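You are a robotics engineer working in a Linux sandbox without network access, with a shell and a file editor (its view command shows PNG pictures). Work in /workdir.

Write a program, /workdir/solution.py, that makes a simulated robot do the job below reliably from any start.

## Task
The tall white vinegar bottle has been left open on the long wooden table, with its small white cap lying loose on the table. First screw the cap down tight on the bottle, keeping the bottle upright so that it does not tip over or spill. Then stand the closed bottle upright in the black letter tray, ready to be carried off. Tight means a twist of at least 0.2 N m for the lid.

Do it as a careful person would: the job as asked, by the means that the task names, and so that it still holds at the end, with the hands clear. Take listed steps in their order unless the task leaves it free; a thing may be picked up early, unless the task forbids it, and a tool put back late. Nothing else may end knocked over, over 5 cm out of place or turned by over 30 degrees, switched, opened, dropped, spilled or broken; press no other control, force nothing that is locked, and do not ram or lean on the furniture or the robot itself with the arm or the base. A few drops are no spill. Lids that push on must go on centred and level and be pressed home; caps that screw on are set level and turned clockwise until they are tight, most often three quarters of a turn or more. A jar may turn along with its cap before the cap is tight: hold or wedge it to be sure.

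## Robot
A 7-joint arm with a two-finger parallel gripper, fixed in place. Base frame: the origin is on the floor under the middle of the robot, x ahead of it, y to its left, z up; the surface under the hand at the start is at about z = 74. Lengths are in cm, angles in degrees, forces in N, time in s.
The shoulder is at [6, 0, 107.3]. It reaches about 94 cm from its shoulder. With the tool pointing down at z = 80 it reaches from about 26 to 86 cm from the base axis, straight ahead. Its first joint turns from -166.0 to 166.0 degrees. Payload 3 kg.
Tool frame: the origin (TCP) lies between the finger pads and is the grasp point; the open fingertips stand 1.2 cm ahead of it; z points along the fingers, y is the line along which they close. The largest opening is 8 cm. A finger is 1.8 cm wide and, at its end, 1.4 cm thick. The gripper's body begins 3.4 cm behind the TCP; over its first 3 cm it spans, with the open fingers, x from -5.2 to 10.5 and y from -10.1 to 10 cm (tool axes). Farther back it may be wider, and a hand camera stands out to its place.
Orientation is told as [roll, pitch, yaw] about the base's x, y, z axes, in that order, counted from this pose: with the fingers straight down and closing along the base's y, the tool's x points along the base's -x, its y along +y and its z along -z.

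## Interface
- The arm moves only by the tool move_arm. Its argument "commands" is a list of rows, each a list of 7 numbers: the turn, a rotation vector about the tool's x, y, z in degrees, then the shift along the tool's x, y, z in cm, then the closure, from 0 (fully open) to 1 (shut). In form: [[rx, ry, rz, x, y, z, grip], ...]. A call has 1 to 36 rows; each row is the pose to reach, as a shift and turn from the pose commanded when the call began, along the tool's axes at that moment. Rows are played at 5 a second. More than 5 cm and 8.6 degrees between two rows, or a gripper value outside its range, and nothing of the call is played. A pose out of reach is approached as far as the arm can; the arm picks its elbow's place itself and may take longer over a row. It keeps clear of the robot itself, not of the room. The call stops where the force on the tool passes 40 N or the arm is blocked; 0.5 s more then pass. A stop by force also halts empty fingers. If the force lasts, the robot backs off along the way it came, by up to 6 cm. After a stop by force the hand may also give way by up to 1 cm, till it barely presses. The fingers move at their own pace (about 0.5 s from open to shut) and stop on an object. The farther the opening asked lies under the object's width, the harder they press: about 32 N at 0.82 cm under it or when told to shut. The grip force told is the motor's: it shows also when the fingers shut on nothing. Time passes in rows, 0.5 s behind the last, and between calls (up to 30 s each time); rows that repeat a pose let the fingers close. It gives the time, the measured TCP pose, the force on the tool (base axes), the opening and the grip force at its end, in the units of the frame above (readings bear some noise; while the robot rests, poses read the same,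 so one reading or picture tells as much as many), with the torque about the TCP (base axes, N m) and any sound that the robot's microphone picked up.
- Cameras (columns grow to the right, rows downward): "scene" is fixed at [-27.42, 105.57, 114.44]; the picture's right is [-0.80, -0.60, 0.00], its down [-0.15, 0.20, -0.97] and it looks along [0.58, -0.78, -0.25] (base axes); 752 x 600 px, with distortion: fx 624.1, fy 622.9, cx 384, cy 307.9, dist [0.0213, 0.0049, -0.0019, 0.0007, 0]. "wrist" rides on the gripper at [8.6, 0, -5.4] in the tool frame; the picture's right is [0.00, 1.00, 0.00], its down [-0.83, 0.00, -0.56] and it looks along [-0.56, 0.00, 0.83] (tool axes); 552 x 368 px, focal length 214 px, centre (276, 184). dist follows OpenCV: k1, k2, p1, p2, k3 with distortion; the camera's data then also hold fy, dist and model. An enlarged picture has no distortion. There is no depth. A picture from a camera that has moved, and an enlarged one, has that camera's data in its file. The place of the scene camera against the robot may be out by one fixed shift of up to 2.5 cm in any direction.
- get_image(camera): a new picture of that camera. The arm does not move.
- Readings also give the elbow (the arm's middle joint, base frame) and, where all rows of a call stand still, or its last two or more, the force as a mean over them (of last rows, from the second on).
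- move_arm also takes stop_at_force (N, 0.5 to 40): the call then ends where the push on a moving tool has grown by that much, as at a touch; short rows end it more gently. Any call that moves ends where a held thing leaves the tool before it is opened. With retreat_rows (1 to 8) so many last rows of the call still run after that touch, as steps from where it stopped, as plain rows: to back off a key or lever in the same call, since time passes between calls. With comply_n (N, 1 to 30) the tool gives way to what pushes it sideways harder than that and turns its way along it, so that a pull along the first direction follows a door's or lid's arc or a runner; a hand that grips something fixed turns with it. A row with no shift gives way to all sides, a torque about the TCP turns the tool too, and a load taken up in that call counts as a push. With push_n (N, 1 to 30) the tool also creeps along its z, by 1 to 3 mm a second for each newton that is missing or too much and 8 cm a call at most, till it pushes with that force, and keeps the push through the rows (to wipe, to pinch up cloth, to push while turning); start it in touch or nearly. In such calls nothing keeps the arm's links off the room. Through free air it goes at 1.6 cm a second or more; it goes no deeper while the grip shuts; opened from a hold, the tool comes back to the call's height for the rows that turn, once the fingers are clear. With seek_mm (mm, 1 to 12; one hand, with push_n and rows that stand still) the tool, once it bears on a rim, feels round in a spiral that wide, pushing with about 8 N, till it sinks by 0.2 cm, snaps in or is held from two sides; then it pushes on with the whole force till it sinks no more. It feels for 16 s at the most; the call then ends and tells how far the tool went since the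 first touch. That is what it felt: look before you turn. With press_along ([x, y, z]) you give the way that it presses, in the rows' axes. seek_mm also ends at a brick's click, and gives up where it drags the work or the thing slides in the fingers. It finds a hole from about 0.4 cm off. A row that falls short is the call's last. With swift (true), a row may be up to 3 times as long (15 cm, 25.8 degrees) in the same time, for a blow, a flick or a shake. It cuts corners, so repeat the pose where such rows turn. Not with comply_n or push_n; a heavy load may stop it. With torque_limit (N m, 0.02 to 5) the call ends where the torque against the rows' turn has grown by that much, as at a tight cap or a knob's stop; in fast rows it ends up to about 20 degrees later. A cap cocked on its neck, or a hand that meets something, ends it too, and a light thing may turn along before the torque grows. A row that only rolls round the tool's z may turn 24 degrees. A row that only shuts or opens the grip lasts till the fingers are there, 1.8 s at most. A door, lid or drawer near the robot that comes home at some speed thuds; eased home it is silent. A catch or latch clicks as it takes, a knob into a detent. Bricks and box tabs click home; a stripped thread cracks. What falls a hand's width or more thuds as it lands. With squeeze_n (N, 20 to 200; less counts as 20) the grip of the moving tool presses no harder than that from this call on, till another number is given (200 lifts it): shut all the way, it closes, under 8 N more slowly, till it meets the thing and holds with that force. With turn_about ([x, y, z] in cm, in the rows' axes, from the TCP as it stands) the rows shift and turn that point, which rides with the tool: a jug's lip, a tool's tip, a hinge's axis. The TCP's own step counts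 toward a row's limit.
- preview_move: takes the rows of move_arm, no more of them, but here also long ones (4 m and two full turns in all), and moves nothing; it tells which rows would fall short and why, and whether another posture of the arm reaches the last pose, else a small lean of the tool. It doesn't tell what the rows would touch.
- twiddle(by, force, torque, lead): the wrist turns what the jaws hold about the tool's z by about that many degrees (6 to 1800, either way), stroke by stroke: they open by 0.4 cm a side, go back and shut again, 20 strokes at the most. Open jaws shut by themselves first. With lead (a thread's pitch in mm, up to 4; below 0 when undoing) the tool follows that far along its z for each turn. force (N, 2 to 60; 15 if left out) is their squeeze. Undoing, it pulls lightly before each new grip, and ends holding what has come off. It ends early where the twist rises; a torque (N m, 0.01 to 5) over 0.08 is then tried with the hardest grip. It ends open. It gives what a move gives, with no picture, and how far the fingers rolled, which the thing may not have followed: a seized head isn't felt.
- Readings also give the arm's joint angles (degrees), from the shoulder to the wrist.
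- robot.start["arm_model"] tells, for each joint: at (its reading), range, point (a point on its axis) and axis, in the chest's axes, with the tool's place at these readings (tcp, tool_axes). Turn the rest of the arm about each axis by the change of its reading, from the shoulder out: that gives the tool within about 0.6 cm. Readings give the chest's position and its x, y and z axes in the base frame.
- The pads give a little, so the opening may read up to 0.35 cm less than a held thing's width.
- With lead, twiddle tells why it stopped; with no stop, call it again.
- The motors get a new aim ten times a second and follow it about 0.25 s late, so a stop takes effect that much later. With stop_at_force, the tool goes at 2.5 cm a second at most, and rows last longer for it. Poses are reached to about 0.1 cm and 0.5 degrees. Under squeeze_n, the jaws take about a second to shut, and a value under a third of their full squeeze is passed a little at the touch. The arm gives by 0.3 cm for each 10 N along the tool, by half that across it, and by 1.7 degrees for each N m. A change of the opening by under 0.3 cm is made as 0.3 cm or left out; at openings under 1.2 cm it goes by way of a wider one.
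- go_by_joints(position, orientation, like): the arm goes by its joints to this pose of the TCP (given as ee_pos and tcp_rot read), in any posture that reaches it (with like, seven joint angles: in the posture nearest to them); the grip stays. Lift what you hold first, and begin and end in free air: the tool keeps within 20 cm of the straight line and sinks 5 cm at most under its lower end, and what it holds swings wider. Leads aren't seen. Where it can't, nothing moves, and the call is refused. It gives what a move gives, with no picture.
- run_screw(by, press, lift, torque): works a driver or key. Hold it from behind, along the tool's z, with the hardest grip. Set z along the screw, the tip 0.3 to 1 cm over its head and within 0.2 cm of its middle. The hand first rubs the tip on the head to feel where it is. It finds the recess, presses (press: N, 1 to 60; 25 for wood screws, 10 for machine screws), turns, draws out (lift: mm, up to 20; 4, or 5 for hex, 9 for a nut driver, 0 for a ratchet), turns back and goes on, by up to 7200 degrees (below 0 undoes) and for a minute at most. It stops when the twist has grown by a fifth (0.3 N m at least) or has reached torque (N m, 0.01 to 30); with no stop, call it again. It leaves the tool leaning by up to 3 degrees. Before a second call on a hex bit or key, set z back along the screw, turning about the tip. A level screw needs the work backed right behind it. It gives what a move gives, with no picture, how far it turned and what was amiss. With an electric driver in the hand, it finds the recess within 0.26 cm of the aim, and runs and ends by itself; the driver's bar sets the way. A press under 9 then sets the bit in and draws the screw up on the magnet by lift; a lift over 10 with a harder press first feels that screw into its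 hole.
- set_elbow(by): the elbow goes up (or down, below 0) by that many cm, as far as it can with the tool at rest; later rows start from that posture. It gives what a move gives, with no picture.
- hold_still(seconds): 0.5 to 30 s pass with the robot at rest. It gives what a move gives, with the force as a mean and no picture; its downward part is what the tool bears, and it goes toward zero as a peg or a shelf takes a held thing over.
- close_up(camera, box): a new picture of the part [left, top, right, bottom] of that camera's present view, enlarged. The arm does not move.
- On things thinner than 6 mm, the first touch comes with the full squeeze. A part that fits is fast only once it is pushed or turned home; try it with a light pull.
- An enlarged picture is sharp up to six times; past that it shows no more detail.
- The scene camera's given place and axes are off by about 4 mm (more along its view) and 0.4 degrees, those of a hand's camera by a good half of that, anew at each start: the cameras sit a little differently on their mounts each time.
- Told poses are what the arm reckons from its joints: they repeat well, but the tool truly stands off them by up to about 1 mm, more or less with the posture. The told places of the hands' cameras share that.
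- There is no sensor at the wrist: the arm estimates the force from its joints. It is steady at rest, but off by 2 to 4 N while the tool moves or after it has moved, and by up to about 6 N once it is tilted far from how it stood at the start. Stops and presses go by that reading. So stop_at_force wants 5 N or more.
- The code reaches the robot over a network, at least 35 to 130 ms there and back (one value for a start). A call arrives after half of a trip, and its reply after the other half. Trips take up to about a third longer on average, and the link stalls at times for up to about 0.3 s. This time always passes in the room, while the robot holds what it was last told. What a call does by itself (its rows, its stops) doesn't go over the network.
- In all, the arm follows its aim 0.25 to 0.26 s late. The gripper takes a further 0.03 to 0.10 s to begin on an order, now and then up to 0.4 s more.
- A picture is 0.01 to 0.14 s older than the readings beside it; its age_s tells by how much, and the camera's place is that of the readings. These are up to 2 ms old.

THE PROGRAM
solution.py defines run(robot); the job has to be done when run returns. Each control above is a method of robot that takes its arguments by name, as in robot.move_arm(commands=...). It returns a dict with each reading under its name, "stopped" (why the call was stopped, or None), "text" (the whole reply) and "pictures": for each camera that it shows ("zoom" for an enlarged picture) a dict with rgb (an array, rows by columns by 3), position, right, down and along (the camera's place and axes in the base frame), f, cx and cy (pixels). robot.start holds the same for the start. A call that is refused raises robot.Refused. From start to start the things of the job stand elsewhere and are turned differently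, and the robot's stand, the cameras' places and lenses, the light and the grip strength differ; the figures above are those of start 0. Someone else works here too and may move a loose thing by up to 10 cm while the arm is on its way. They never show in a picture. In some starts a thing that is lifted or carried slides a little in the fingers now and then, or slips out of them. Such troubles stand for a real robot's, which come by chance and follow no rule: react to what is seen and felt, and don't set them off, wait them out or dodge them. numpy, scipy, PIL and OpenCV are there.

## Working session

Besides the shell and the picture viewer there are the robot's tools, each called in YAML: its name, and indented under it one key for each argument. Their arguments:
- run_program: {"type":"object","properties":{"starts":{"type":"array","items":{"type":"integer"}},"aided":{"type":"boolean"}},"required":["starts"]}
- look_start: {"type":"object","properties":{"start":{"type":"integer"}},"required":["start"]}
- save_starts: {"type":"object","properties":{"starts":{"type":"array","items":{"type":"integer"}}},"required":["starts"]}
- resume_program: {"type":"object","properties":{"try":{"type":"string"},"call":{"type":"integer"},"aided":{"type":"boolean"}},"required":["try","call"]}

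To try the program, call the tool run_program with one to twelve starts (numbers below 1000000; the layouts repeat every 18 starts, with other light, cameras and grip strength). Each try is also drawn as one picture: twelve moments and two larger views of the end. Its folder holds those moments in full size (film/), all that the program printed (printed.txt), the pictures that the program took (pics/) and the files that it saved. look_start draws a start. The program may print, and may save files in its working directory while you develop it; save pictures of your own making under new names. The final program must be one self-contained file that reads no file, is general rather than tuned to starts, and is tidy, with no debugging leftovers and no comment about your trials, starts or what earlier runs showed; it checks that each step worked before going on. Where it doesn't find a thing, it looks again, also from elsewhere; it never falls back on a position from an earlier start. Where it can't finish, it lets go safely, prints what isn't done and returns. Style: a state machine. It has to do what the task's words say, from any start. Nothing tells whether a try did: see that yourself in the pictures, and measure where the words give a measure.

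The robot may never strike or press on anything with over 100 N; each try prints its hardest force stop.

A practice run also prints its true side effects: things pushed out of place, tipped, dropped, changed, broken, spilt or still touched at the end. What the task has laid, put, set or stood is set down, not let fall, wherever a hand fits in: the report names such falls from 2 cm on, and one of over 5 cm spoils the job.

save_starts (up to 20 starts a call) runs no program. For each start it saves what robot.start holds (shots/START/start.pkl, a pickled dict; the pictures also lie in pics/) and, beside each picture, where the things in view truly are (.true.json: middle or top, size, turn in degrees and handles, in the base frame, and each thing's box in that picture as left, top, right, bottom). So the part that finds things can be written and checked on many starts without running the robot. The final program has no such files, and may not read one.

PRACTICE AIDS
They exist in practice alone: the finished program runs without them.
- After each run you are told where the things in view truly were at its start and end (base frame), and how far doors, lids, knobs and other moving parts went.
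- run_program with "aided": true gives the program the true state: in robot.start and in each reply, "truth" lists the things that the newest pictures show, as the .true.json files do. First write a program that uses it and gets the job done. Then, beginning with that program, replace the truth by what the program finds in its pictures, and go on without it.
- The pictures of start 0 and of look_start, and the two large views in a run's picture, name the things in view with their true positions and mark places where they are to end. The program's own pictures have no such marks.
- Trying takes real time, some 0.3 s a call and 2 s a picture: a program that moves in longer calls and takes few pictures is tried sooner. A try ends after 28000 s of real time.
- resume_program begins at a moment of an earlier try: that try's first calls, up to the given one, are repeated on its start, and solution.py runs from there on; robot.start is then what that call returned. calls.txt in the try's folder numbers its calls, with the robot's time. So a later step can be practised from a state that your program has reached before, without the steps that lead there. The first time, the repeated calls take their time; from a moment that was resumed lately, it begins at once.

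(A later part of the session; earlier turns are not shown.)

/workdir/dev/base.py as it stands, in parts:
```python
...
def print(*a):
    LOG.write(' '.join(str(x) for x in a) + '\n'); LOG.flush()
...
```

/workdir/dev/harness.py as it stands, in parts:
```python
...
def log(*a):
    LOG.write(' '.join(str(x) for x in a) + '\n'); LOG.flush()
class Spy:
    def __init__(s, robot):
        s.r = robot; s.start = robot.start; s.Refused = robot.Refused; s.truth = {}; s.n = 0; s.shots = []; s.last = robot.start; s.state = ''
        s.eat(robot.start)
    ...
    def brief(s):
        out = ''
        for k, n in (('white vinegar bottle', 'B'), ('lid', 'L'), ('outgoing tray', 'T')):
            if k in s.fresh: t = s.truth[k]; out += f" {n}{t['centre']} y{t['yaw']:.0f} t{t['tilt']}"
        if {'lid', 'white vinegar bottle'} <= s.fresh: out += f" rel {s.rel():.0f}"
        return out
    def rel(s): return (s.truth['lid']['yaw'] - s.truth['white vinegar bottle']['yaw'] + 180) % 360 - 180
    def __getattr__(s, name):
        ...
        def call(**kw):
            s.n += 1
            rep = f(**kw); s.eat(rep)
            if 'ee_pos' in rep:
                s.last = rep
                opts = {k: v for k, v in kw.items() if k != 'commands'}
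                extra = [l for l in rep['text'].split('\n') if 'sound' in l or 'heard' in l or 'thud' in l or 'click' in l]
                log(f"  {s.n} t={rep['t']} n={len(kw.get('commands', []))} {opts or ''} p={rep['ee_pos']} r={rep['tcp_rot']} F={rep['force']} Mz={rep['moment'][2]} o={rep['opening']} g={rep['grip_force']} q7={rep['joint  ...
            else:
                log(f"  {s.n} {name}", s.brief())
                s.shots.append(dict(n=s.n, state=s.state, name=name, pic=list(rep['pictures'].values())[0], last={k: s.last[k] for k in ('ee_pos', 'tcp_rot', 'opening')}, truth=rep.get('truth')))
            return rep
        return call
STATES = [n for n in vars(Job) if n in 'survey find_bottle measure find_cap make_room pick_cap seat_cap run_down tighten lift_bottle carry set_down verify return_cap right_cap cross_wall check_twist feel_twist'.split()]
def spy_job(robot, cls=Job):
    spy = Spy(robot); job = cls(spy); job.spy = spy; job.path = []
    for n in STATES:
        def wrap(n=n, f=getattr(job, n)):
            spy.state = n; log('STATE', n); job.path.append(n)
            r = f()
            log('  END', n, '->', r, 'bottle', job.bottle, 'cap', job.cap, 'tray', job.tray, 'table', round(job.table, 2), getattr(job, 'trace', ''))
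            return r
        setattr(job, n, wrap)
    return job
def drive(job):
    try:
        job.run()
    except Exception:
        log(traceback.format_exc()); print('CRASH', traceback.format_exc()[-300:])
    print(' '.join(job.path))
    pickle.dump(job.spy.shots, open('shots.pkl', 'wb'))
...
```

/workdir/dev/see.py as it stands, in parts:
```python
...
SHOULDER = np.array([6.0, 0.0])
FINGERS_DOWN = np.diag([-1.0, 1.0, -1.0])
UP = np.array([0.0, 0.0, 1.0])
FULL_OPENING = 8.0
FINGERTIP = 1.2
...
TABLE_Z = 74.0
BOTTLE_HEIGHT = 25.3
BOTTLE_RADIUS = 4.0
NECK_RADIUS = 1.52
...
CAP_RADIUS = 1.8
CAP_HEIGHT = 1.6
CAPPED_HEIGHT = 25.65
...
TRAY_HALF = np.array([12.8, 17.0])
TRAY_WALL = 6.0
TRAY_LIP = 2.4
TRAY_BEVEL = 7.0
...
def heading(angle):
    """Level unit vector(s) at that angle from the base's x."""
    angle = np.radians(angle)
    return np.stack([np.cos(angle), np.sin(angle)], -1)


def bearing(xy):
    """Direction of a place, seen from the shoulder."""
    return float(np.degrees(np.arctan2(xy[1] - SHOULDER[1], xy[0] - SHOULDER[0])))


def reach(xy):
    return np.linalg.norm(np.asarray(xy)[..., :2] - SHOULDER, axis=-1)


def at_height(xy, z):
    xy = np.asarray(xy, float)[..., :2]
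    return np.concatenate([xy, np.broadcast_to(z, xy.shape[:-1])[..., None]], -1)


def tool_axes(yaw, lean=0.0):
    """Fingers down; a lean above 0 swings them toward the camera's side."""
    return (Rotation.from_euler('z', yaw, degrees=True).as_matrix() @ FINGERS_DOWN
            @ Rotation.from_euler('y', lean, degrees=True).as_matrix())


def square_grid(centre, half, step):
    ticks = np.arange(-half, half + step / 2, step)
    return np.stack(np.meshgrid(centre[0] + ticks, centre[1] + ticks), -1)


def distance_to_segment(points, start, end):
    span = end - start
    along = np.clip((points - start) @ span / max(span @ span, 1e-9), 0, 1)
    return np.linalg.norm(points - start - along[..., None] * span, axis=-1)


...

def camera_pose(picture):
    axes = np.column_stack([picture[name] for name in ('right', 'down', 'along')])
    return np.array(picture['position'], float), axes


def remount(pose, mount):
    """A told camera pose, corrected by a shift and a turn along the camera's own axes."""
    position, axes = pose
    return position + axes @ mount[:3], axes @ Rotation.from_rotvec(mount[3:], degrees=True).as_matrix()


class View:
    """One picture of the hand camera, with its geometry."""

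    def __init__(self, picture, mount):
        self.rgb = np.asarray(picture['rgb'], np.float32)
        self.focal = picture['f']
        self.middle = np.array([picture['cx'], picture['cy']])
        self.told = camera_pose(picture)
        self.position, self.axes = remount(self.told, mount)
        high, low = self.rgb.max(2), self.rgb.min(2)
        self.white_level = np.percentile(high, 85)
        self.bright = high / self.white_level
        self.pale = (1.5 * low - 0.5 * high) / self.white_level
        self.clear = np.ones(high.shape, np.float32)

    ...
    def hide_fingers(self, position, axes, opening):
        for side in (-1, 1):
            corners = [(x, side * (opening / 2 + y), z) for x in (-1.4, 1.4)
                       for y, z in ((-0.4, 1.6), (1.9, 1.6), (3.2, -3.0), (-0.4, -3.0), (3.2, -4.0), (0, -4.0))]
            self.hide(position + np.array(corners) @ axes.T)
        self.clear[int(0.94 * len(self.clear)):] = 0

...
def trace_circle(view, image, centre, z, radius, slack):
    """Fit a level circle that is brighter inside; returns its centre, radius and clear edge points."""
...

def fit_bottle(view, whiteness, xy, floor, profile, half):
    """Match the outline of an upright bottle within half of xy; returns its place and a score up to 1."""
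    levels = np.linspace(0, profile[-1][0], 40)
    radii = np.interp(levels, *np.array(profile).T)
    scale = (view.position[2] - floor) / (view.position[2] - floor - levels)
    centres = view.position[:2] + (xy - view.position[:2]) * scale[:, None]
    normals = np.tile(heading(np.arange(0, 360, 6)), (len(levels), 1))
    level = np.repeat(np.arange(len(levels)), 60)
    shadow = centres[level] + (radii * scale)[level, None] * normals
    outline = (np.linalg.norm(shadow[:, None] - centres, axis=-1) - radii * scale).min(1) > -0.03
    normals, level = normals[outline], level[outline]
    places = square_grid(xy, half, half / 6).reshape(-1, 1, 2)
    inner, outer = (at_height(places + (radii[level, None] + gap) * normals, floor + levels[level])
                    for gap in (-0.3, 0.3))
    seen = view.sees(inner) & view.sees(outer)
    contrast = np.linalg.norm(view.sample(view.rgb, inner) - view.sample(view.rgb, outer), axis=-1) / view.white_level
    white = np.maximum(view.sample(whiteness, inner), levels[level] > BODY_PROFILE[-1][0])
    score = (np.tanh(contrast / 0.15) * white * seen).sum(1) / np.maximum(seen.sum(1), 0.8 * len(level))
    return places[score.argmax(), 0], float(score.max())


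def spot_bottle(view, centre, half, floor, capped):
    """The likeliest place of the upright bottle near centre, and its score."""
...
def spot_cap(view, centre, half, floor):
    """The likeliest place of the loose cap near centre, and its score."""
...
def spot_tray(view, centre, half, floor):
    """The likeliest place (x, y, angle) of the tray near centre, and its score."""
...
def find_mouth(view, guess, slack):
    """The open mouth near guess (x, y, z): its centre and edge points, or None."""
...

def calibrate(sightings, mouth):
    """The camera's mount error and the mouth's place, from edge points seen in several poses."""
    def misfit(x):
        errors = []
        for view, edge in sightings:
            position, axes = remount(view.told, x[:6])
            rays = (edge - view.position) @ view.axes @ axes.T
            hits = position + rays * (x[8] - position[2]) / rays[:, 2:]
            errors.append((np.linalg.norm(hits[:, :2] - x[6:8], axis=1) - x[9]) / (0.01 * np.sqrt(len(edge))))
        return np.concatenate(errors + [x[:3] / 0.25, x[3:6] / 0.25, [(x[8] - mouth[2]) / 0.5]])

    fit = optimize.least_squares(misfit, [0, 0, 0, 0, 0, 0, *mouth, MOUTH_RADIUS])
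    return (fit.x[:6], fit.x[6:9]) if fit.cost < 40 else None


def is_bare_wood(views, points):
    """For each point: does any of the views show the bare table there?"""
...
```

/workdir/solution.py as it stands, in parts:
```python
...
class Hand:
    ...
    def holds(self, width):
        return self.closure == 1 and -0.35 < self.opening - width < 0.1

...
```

View /workdir/dev/v1.png

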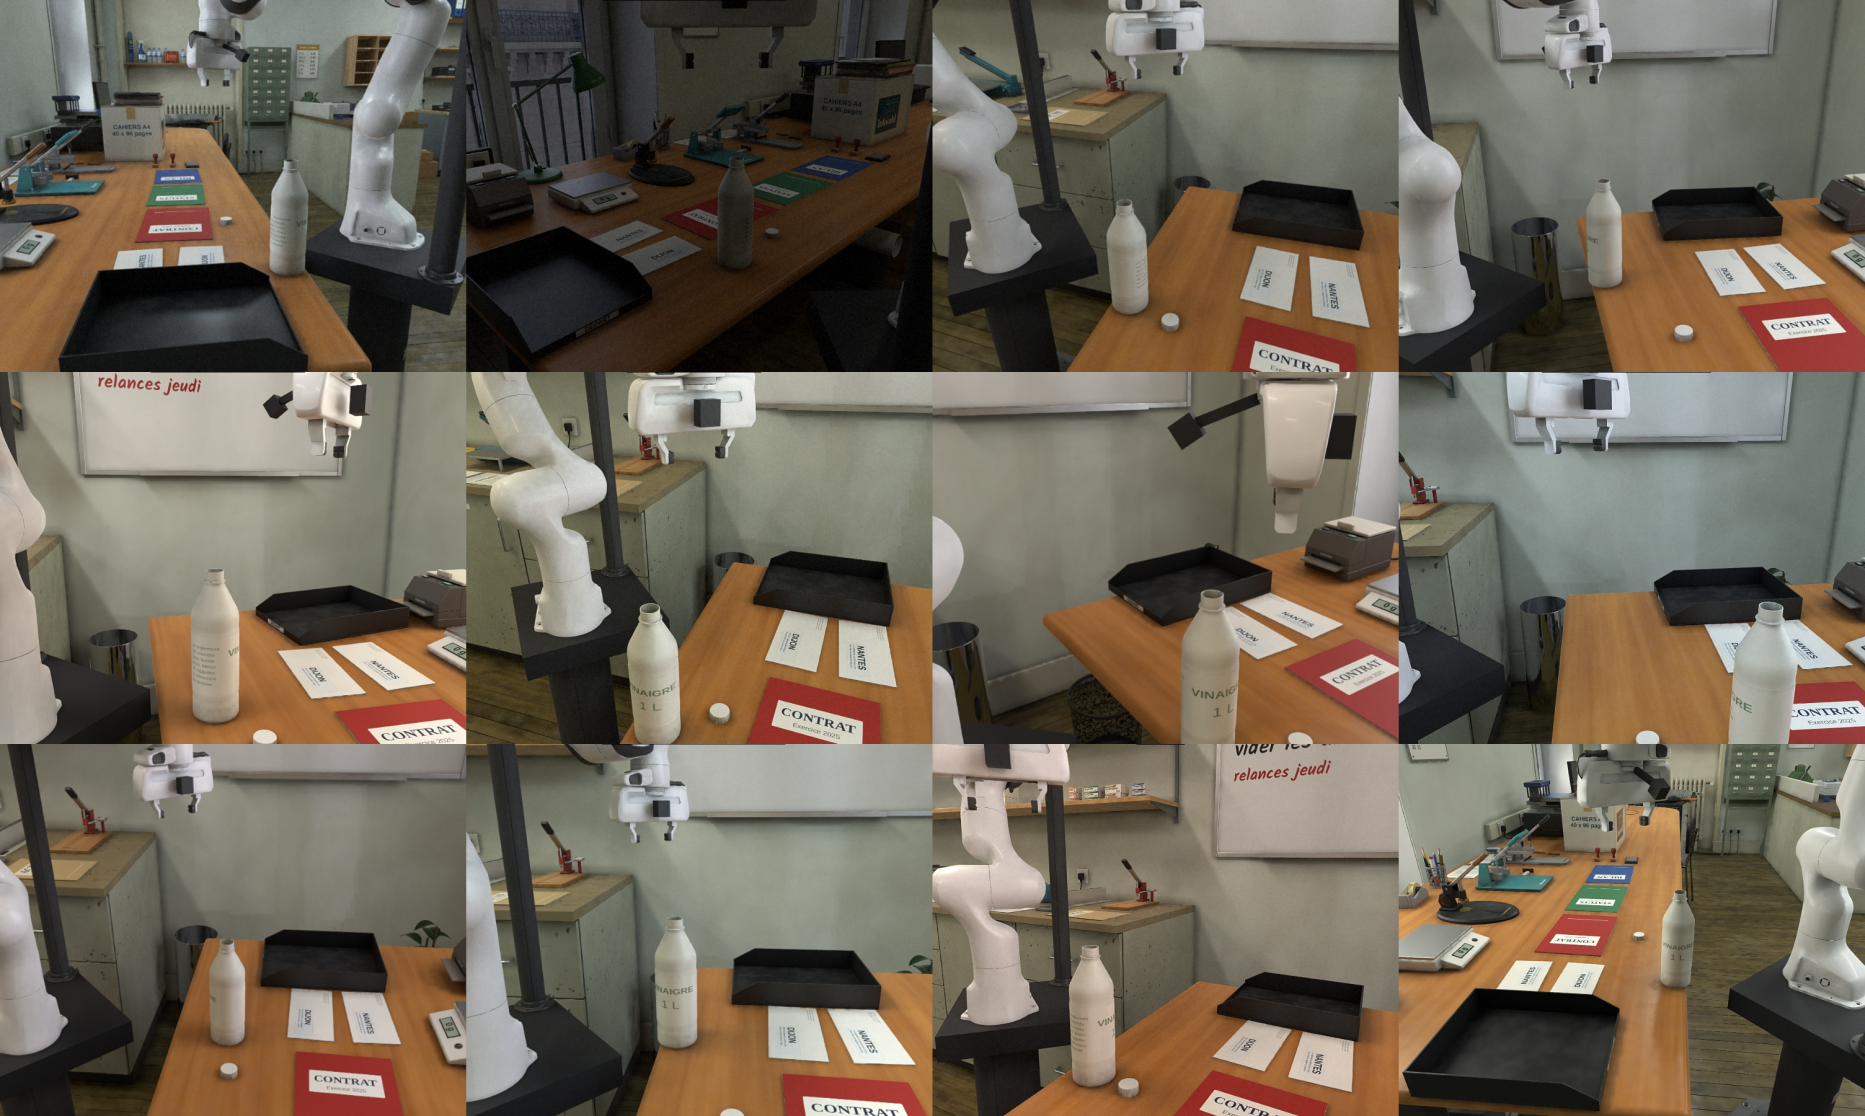

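```bash
cd /workdir/dev; cp see.py see_v1.py; cp act.py act_v1.py; python - <<'E'
s=open('see.py').read()
s=s.replace('''def camera_pose(picture):
    axes = np.column_stack([picture[name] for name in ('right', 'down', 'along')])
    return np.array(picture['position'], float), axes


''','')
s=s.replace('''    def __init__(self, picture, mount):''','''    def __init__(self, picture, told, mount):''')
s=s.replace('''        self.told = camera_pose(picture)
        self.position, self.axes = remount(self.told, mount)''','''        self.told = told
        self.position, self.axes = remount(told, mount)''')
s=s.replace('''def fit_bottle(view, whiteness, xy, floor, profile, half):
    """Match the outline of an upright bottle within half of xy; returns its place and a score up to 1."""
    levels = np.linspace(0, profile[-1][0], 40)''','''def fit_outline(view, whiteness, xy, floor, profile, half, gap=0.3):
    """Match the outline of a white, round, upright thing within half of xy; returns its place and a score up to 1."""
    levels = np.linspace(profile[0][0], profile[-1][0], 40)''')
s=s.replace('''(radii[level, None] + gap) * normals, floor + levels[level])
                    for gap in (-0.3, 0.3))''','''(radii[level, None] + offset) * normals, floor + levels[level])
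                    for offset in (-gap, gap))''')
s=s.replace('fit_bottle(','fit_outline(')
s=s.replace('''def calibrate(''','''def find_top(view, guess, slack):
    """The middle of the cap's top on the bottle near guess (x, y, z), and its score."""
    profile = [(-CAP_HEIGHT, CAP_RADIUS), (0.0, CAP_RADIUS)]
    whiteness = np.clip((view.pale - 0.1) / 0.15, 0, 1)
    xy = guess[:2]
    for half, gap in ((slack, 0.2), (0.3, 0.1), (0.1, 0.07)):
        xy, score = fit_outline(view, whiteness, xy, guess[2], profile, half, gap)
    return xy, score


def calibrate(''')
open('see.py','w').write(s)
E
cat > act.py <<'E'


# ---------------------------------------------------------------- moving

class Unfinished(Exception):
    """The job cannot go on; the message says why."""


class Slipped(Exception):
    """What the fingers held has left them."""


class Hand:
    """The arm, its gripper and its camera."""

    def __init__(self, robot):
        self.robot = robot
        self.closure = 0.0
        self.held_width = None
        self.mount = np.zeros(6)
        self.note(robot.start)
        picture = robot.start['pictures']['wrist']
        self.camera_offset = self.axes.T @ (picture['position'] - self.position)
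        self.camera_axes = self.axes.T @ np.column_stack([picture[name] for name in ('right', 'down', 'along')])
        self.focal = picture['f']
        self.frame = np.array(picture['rgb'].shape[1::-1])

    def note(self, reply):
        self.position = np.array(reply['ee_pos'], float)
        self.axes = Rotation.from_euler('xyz', reply['tcp_rot'], degrees=True).as_matrix() @ FINGERS_DOWN
        self.force = np.array(reply['force'], float)
        self.twist = reply['moment'][2]
        self.opening = reply['opening']
        self.stopped = reply.get('stopped')

    @property
    def yaw(self):
        """The hand's yaw, counted within the range that the wrist can roll through."""
        lowest = bearing(self.position) - 135
        return (np.degrees(np.arctan2(-self.axes[0, 1], self.axes[1, 1])) - lowest) % 360 + lowest

    @property
    def lean(self):
        return np.degrees(np.arctan2(-self.axes[:2, 2] @ heading(self.yaw), -self.axes[2, 2]))

    @property
    def camera(self):
        return self.position + self.axes @ self.camera_offset, self.axes @ self.camera_axes

    def play(self, rows, **options):
        self.note(self.robot.move_arm(commands=[[*map(float, row), self.closure] for row in rows], **options))
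        if self.held_width and self.opening < self.held_width - 0.4:
            self.held_width = None
            raise Slipped

    def go(self, position, yaw=None, lean=0.0, pace=4.0, arc=False, **options):
        """Ease to a pose, in a straight line or in an arc round the robot. True if it wasn't stopped."""
        def spread(point):
            return [bearing(point), reach(point), point[2]] if arc else point

        start = np.array([*spread(self.position), self.yaw, self.lean])
        end = np.array([*spread(position), self.yaw if yaw is None else yaw, lean])

        def pose(share):
            a, b, z, turn, tilt = start + share * (end - start)
            return at_height(SHOULDER + b * heading(a) if arc else (a, b), z), tool_axes(turn, tilt)

        fastest = np.linalg.norm(np.diff([pose(share)[0] for share in np.linspace(0, 1, 21)], axis=0), axis=1).max()
        count = 1.5 * max(20 * fastest / pace, np.linalg.norm(end[3:] - start[3:]) / 7.5, 1)
        legs = int(np.ceil(count / 35))
        shares = np.linspace(0, 1, int(np.ceil(count / legs)) + 1)[1:]
        for leg in range(legs):
            rows = []
            for share in [*(shares ** 2 * (3 - 2 * shares)), 1]:
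                point, axes = pose((leg + share) / legs)
                turn = Rotation.from_matrix(self.axes.T @ axes).as_rotvec(degrees=True)
                rows.append([*turn, *(self.axes.T @ (point - self.position))])
            self.play(rows, **options)
            if self.stopped:
                return False
        return True

    def settle(self, position, yaw=None, lean=0.0):
        """Go to a pose close by and correct what is left over."""
        yaw = self.yaw if yaw is None else yaw
        for _ in range(4):
            self.go(position, yaw, lean, pace=1.0)
            if np.linalg.norm((self.position - position) * (1, 1, 0.3)) < 0.05:
                break

    def shift(self, by, pace=0.3, **options):
        """Move the commanded pose by a short step in the base frame. True if it wasn't stopped."""
        count = int(np.clip(np.ceil(np.linalg.norm(by) / pace), 1, 36))
        self.play([[0, 0, 0, *(self.axes.T @ by * k / count)] for k in range(1, count + 1)], **options)
        return not self.stopped

    def roll(self, angle, pace, **options):
        """Turn clockwise about the fingers' direction. True if it wasn't stopped."""
        count = int(np.ceil(abs(angle) / pace))
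        self.play([[0, 0, angle * k / count, 0, 0, 0] for k in range(1, count + 1)], **options)
        return not self.stopped

    def stay(self, rows=3, **options):
        self.play([np.zeros(6)] * rows, **options)

    def touch_down(self, lowest):
        """Sink gently until something bears the hand or what it holds. False if nothing does above that height."""
        for _ in range(4):
            before = self.position[2]
            if self.shift((lowest - before) * UP, pace=0.25, stop_at_force=6):
                return False
            if before - self.position[2] < 0.15:
                break
        return True

    def open_to(self, width):
        self.held_width = None
        self.closure = 1 - width / FULL_OPENING
        self.stay()

    def grip(self, width):
        """Shut the fingers; True if they hold something of that width."""
        self.open_to(0.0)
        if -0.35 < self.opening - width < 0.1:
            self.held_width = width
        return self.held_width is not None

    def look(self):
        view = View(self.robot.get_image(camera='wrist')['pictures']['wrist'], self.camera, self.mount)
        view.hide_fingers(self.position, self.axes, self.opening)
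        return view

    def look_closely(self, point, half):
        """An enlarged view of what lies within half of a point."""
        position, axes = remount(self.camera, self.mount)
        local = (point - position) @ axes
        size = np.minimum(np.array([1.5, 1.0]) * max(self.focal * half / local[2], 31), self.frame / 2)
        middle = np.clip(self.frame / 2 + self.focal * local[:2] / local[2], size, self.frame - size)
        box = [int(edge) for edge in (*(middle - size), *(middle + size))]
        return View(self.robot.close_up(camera='wrist', box=box)['pictures']['zoom'], self.camera, self.mount)


# ---------------------------------------------------------------- the job

class Job:
    """The state machine: each state is a method that returns the name of the next one."""

    VISITS = 8
    CARRY_LEAN = -20.0

    def __init__(self, robot):
        self.hand = Hand(robot)
        self.table = TABLE_Z
        self.bottle = self.cap = self.tray = None
        self.calibrated = self.capped = self.tight = self.placed = False
        self.cap_in_hand = np.zeros(3)
        self.hold_height = 0.0
        self.views = []

    def run(self):
        state, visits = 'survey', {}
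        try:
            while state != 'done':
                visits[state] = visits.get(state, 0) + 1
                if visits[state] > self.VISITS:
                    raise Unfinished(f'the step {state} keeps failing')
                try:
                    state = getattr(self, state)()
                except Slipped:
                    state = 'recover'
        except (Unfinished, self.hand.robot.Refused) as trouble:
            print(f'Stopping: {trouble}.')
            self.let_go()
        if not self.tight:
            print('Not done: the cap is not known to be screwed down tight.')
        if not self.placed:
            print('Not done: the bottle is not known to stand in the tray.')

    # ---- helpers

    @property
    def rim(self):
        return self.table + BOTTLE_HEIGHT

    @property
    def top(self):
        """The height of the closed bottle's top, where it now stands."""
        return self.floor_at(self.bottle) + CAPPED_HEIGHT

    def floor_at(self, place):
        return self.table + (TRAY_FLOOR if self.outside_tray(place) < 0 else 0)

    def travel(self, position, yaw, lean=0.0):
        """Go somewhere above the bottle's height, rising first."""
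        hand = self.hand
        if hand.position[2] < self.rim + 5:
            hand.go(at_height(hand.position, self.rim + 6), lean=hand.lean)
        if not hand.go(position, yaw, lean, arc=True):
            raise Unfinished(f'the arm was stopped on its way ({hand.stopped})')

    def overlook(self, direction, distance):
        """Look down on the table from high up and note where the things are."""
        self.travel(at_height(SHOULDER + distance * heading(direction), self.table + 50), direction, 20)
        view = self.hand.look()
        self.views.append(view)
        middle = self.hand.position
        found = {'bottle': (spot_bottle(view, middle, 55, self.table, self.capped), 0.78),
                 'tray': (spot_tray(view, middle, 60, self.table), 0.75)}
        if not self.capped:
            found['cap'] = (spot_cap(view, middle, 55, self.table), 0.8)
        seen = set()
        for name, ((place, score), enough) in found.items():
            if score > enough and reach(place) > 22:
                setattr(self, name, place)
                seen.add(name)
        return seen

    def search(self, *names, near=None):
        """Look from place to place until all these things have been seen."""
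        middle = bearing(self.hand.position if near is None else near)
        stands = [] if near is None else [(middle, np.clip(reach(near) - 8, 34, 60))]
        stands += [(middle + turn, distance) for distance in (38, 54) for turn in (0, 25, 50, -25, 75, -50)]
        missing = set(names)
        for direction, distance in stands:
            if -45 < direction < 105:
                missing -= self.overlook(direction, distance)
                if not missing:
                    return
        raise Unfinished('cannot see the ' + ' and the '.join(sorted(missing)))

    def sight_mouth(self, guess, slack):
        view = self.hand.look_closely(guess, slack + 2.2)
        return view, find_mouth(view, guess, slack)

    def hover_over_mouth(self, turn):
        """Bring the hand over the open bottle and measure where its mouth is. False if it isn't there."""
        hand = self.hand
        self.travel(at_height(self.bottle, self.rim + 12), bearing(self.bottle) + turn)
        for height in (12, 6.5):
            if height < 12:
                hand.go(at_height(self.bottle, self.rim + height))
            _, found = self.sight_mouth(at_height(self.bottle, self.rim), 1.5)
            if found is None:
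                return False
            self.bottle = found[0][:2]
        return True

    def hover_over_top(self, turn, lean=0.0):
        """Bring the hand over the closed bottle and measure where its cap is. False if it isn't there."""
        top = at_height(self.bottle, self.top)
        self.travel(top + 6 * UP, bearing(top) + turn, lean)
        place, score = find_top(self.hand.look_closely(top, 4), top, 1.8)
        self.trace = score
        if score > 0.45:
            self.bottle = place
        return score > 0.45

    def crowds_cap(self, places):
        """Would a bottle at these places be in the way of the hand or wrist when it fetches the cap?"""
        outward = heading(bearing(self.cap))
        return distance_to_segment(places, self.cap + 5 * outward, self.cap - 14 * outward) < 17

    @property
    def tray_axes(self):
        """The tray's level axes: across it, and from its front to its back."""
        return heading([self.tray[2] + 90, self.tray[2]])

    def outside_tray(self, places):
        """How far places lie outside the tray's walls (below 0: inside)."""
        return (np.abs((places - self.tray[:2]) @ self.tray_axes.T) - TRAY_HALF).max(-1)

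    def free_spot(self):
        """The nearest bare spot for the bottle that is clear of the cap, the tray and the table's edge."""
        step = 0.5
        grid = square_grid(self.bottle, 45, step)
        distance = np.linalg.norm(grid - self.bottle, axis=-1)
        bare = is_bare_wood(self.views, at_height(grid, self.table)) | (distance < BOTTLE_RADIUS + 1)
        room = ndimage.distance_transform_edt(ndimage.median_filter(bare, 5)) * step
        crowded = ndimage.binary_dilation(self.crowds_cap(grid), iterations=3)
        berth = min(7.5, np.linalg.norm(self.bottle - self.cap) - 0.1)
        for needed in (7.5, 6.0):
            fits = (room > needed) & ~crowded & (reach(grid) > 32) & (reach(grid) < 66) & (self.outside_tray(grid) > 7)
            for spot in grid[fits][np.argsort(distance[fits])]:
                if distance_to_segment(self.cap, self.bottle, spot) > berth:
                    return spot
        raise Unfinished('the bottle is in the way of the cap and there is no room for it elsewhere')

    def spot_in_tray(self):
        """Where to stand the bottle: near the tray's middle, as far as the arm reaches, and clear of its walls."""
        places = square_grid((0, 0), 11, 0.5).reshape(-1, 2) @ self.tray_axes + self.tray[:2]
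        places = places[self.outside_tray(places) < -BOTTLE_RADIUS - 2.5]
        cost = np.linalg.norm(places - self.tray[:2], axis=1) + 10 * np.maximum(reach(places) - 76, 0)
        return places[cost.argmin()]

    def move_bottle(self, place, clearance, pace=2.0):
        """Carry the held bottle to a place, with its foot that high over the table."""
        goal = at_height(place, self.table + clearance + self.hold_height)
        if not self.hand.go(goal, bearing(place), self.hand.lean, pace=pace):
            raise Unfinished(f'the arm was stopped while it carried the bottle ({self.hand.stopped})')

    def release(self):
        """Open the fingers and rise off the bottle."""
        self.hand.open_to(6.5)
        self.hand.shift(3.5 * UP, stop_at_force=7)

    def let_go(self):
        hand = self.hand
        hand.go(at_height(hand.position, self.rim + 12))

    # ---- states

    def survey(self):
        self.search('bottle', 'cap', 'tray')
        return 'measure'

    def find_bottle(self):
        self.search('bottle', near=self.bottle)
        if self.capped:
            return 'lift_bottle' if self.tight else 'tighten'
        if self.hand.held_width:
            return 'seat_cap'
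        return 'find_cap' if self.calibrated else 'measure'

    def recover(self):
        """Something has slipped out of the fingers: get clear and look where it is."""
        self.release()
        if not self.capped:
            return 'find_cap'
        self.bottle = self.hand.position[:2]
        return 'find_bottle'

    def measure(self):
        """Look at the mouth from five sides to learn how the camera sits on the hand."""
        hand = self.hand
        mouth, sightings = at_height(self.bottle, self.rim), []
        for height, turn, lean in ((11, 0, 0), (5.5, 0, 0), (5.5, 75, 0), (6.7, 75, -25), (5.5, 150, 0)):
            self.travel(mouth + height * UP, bearing(mouth) + turn, lean)
            view, found = self.sight_mouth(mouth, 1.5)
            if found is None:
                return 'find_bottle'
            sightings.append((view, found[1]))
        fit = calibrate(sightings, mouth)
        if fit is None:
            return 'find_bottle'
        hand.mount, mouth = fit
        self.bottle, self.table, self.calibrated = mouth[:2], mouth[2] - BOTTLE_HEIGHT, True
        return 'find_cap'

    def find_cap(self):
        self.hand.open_to(6.5)
        self.views.clear()
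        self.search('cap', 'bottle', near=self.cap)
        return 'make_room' if self.crowds_cap(self.bottle) else 'pick_cap'

    def make_room(self):
        """Set the open bottle aside, by its neck, to where the arm can get at the cap."""
        hand = self.hand
        self.overlook(bearing(self.bottle) + 15, np.clip(reach(self.bottle) + 4, 34, 60))
        spot = self.free_spot()
        if not self.hover_over_mouth(0):
            return 'find_bottle'
        hand.go(at_height(self.bottle, self.rim + 2))
        hand.settle(at_height(self.bottle, self.rim - 0.15))
        if hand.grip(2 * NECK_RADIUS):
            self.hold_height = hand.position[2] - self.table
            hand.shift(1.3 * UP)
            self.move_bottle(spot, 1.3, pace=1.3)
            hand.touch_down(self.table + self.hold_height - 0.6)
            self.bottle = hand.position[:2]
        self.release()
        return 'find_cap'

    def pick_cap(self):
        hand = self.hand
        yaw = bearing(self.cap)
        top = self.table + CAP_HEIGHT
        for height, slack in ((self.rim + 7, 12), (top + 15, 2), (top + 6.5, 1)):
            stand = at_height(self.cap + 6.5 * heading(yaw), height)
            if height > self.rim:
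                self.travel(stand, yaw)
            elif not hand.go(stand, yaw):
                return 'find_cap'
            view = hand.look_closely(at_height(self.cap, top), slack + 2.5)
            place, score = spot_cap(view, self.cap, slack, self.table)
            if score < 0.7 or np.linalg.norm(place - self.cap) > 2:
                return 'find_cap'
            self.cap = place
        self.cap, _, _ = trace_circle(view, view.pale, self.cap, top, CAP_RADIUS, 0.3)
        hand.go(at_height(self.cap, top + 2.2), yaw)
        hand.settle(at_height(self.cap, top - 0.1), yaw)
        self.cap_in_hand = hand.axes.T @ (at_height(self.cap, top) - hand.position) * (1, 0, 1)
        if not hand.grip(2 * CAP_RADIUS):
            return 'find_cap'
        hand.go(hand.position + 4 * UP, pace=2)
        return 'seat_cap'

    def seat_cap(self):
        """Set the cap level on the neck; where it bears on the rim instead, lift it and try a little aside."""
        hand = self.hand
        if not self.hover_over_mouth(160):
            return 'find_bottle'
        yaw = hand.yaw
        on_rim = at_height(self.bottle, self.rim + CAP_HEIGHT) - tool_axes(yaw) @ self.cap_in_hand
        clear = 1.3
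        for aside in [(0, 0), *(0.11 * heading(np.arange(0, 360, 60))), *(0.2 * heading(np.arange(30, 360, 60)))]:
            hand.settle(on_rim + (*aside, clear), yaw)
            if not hand.touch_down(on_rim[2] - 1.8):
                return 'find_bottle'
            if hand.position[2] < on_rim[2] - 0.2:
                return 'run_down'
            clear = hand.position[2] - on_rim[2] + 0.3
            hand.shift(0.4 * UP)
        raise Unfinished('the cap does not go on the neck')

    def run_down(self):
        """Turn the cap down its thread, as far as it runs freely."""
        hand = self.hand
        self.capped = True
        hand.stay(3, push_n=8)
        for _ in range(2):
            hand.roll(130, 8, push_n=8)
        hand.stay(6, push_n=1)
        self.bottle = hand.position[:2]
        self.release()
        return 'tighten'

    def twist_cap(self, push, strokes, angle):
        """Bear down on the cap with the fingertips and turn it in short strokes; returns the twists that were felt."""
        hand = self.hand
        hand.settle(at_height(self.bottle, self.top + FINGERTIP + 0.4))
        if not hand.touch_down(self.top + FINGERTIP - 0.8):
            return []
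        free = hand.force[2]
        give = at_height(-0.012 * heading(bearing(self.bottle)), -0.036)
        load, twists = 0.0, []
        for _ in range(3):
            step = push - hand.force[2]
            load += step
            hand.shift(step * give, pace=0.2)
        for _ in range(strokes):
            if not hand.roll(angle, 5):
                break
            twists.append(hand.twist)
        hand.shift(-load * give)
        hand.shift(1.5 * UP)
        return twists

    def tighten(self):
        """The bottle would turn along with its cap, so it is pressed onto the table while the cap is turned."""
        self.hand.open_to(2.3)
        if not self.hover_over_top(110):
            return 'find_bottle'
        self.twist_cap(34, 8, 15)
        self.tight = True
        return 'lift_bottle'

    def lift_bottle(self):
        hand = self.hand
        hand.open_to(6.5)
        self.search('tray', near=self.tray)
        if not self.hover_over_top(0, self.CARRY_LEAN):
            return 'find_bottle'
        floor = self.floor_at(self.bottle)
        hand.go(at_height(self.bottle, self.top + 2), lean=self.CARRY_LEAN)
        hand.settle(at_height(self.bottle, self.top - 1.1), lean=self.CARRY_LEAN)
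        if not hand.grip(2 * CAP_RADIUS):
            self.release()
            return 'find_bottle'
        self.hold_height = hand.position[2] - floor
        hand.shift(2.0 * UP)
        return 'carry'

    def carry(self):
        """Carry the bottle low over the table, and in over the tray's low front."""
        hand = self.hand
        spot = self.spot_in_tray()
        if self.outside_tray(hand.position[:2]) > 0:
            across = (spot - self.tray[:2]) @ self.tray_axes[0]
            side = np.sign((hand.position[:2] - self.tray[:2]) @ self.tray_axes[0])
            front = -TRAY_HALF[1] - BOTTLE_RADIUS - 0.5
            for local, clearance in (((side * (TRAY_HALF[0] + 8), front), 2.0), ((side * 6, front), 4.2)):
                self.move_bottle(self.tray[:2] + local @ self.tray_axes, clearance)
                hand.look()
            self.move_bottle(spot, 4.2)
        else:
            self.move_bottle(spot, 2.5)
        hand.look()
        return 'set_down'

    def set_down(self):
        hand = self.hand
        hand.touch_down(self.table + self.hold_height - 0.5)
        self.bottle = hand.position[:2]
        self.release()
        return 'verify'

    def verify(self):
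        self.hover_over_top(0, self.CARRY_LEAN)
        self.search('bottle', 'tray', near=self.bottle)
        self.placed = self.outside_tray(self.bottle) < -BOTTLE_RADIUS
        return 'done' if self.placed else 'lift_bottle'


def run(robot):
    Job(robot).run()
E
sed -i 's/^TRAY_LIP = 2.4/TRAY_FLOOR = 0.7\nTRAY_LIP = 2.4/' see.py
python - <<'E'
s=open('/workdir/dev/harness.py').read()
s=s.replace("return_cap right_cap","recover return_cap right_cap")
s=s.replace("last={k: s.last[k] for k in ('ee_pos', 'tcp_rot', 'opening')},","last={k: s.last[k] for k in ('ee_pos', 'tcp_rot', 'opening')}, told=s.job.hand.camera if s.job else None, mount=s.job.hand.mount if s.job else None, table=s.job.table if s.job else None,")
s=s.replace("s.state = ''","s.state = ''; s.job = None")
s=s.replace("job.spy = spy;","job.spy = spy; spy.job = job;")
open('/workdir/dev/harness.py','w').write(s)
E
cat > x1.py <<'E'
class X(Job):
    def peek(self, tag):
        self.hand.look(); h = self.hand; s = self.spy
        turned = (self.rel0 - s.rel()) % 360 if hasattr(self, 'rel0') else None
        log('RES', tag, 'turned', turned, h.position, s.brief(), h.stopped or '')
    def run_down(self):
        self.peek('seated'); self.rel0 = self.spy.rel()
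        r = Job.run_down(self); self.peek('run'); return r
    def tighten(self):
        self.hand.open_to(2.3)
        for P in (25, 30, 34):
            if not self.hover_over_top(110):
                return 'find_bottle'
            log('RES top', self.bottle, self.trace, self.spy.brief())
            tw = self.twist_cap(P, 7, 15)
            self.peek(f'P{P} {np.mean(tw):.3f} {tw}')
        self.tight = True
        return 'lift_bottle'
def run(robot):
    drive(spy_job(robot, X))
E
cat see.py act.py harness.py x1.py > ../solution.py; python -c "import ast;ast.parse(open('/workdir/solution.py').read())"
```

```text
(no output)
```

run_program:
  starts: [2,3,4]
  aided: true

```text
start 2: the program ran to its end; ended at 281 s after 167 calls; force stops 0; side effects: none; picture: runs/017_start2/film.png
truly, at the start (base frame, cm): white vinegar bottle middle [36.8, 23.3, 86.6], turned -97.0 degrees; outgoing tray middle [25.0, 81.6, 77.0], turned -43.0 degrees
truly, at the end (base frame, cm): white vinegar bottle middle [22.8, 74.2, 87.0], turned 35.0 degrees; outgoing tray middle [25.0, 81.6, 77.0], turned -43.0 degrees
survey measure find_cap make_room find_cap pick_cap seat_cap run_down tighten lift_bottle carry set_down verify

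start 3: the program ran to its end; ended at 242 s after 149 calls; force stops 0; side effects: none; picture: runs/017_start3/film.png
truly, at the start (base frame, cm): white vinegar bottle middle [27.6, 30.5, 86.6], turned -51.0 degrees; outgoing tray middle [33.8, 77.3, 77.0], turned -51.0 degrees
truly, at the end (base frame, cm): white vinegar bottle middle [31.5, 71.8, 87.0], turned 64.0 degrees; outgoing tray middle [33.8, 77.3, 77.0], turned -51.0 degrees
survey measure find_cap pick_cap seat_cap run_down tighten lift_bottle carry set_down verify

start 4: the program ran to its end; ended at 287 s after 178 calls; force stops 0; side effects: none; picture: runs/017_start4/film.png
truly, at the start (base frame, cm): white vinegar bottle middle [31.5, 21.7, 86.6], turned 135.0 degrees; outgoing tray middle [32.5, 77.8, 77.0], turned -36.0 degrees
truly, at the end (base frame, cm): white vinegar bottle middle [30.5, 72.1, 87.0], turned -101.0 degrees; outgoing tray middle [32.5, 77.8, 77.0], turned -36.0 degrees
truly, parts that move: letter scale tare button slides from 0 (shut) to 2 (open) mm: -0 at the start, -0 to -0 on the way, -0 at the end; label printer power button slides from 0 (shut) to 2 (open) mm: -0 at the start, -0 to -0 on the way, -0 at the end; label printer print button slides from 0 (shut) to 2 (open) mm: -0 at the start, -0 to -0 on the way, -0 at the end
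survey measure find_cap make_room find_cap pick_cap seat_cap run_down tighten lift_bottle carry set_down verify
```

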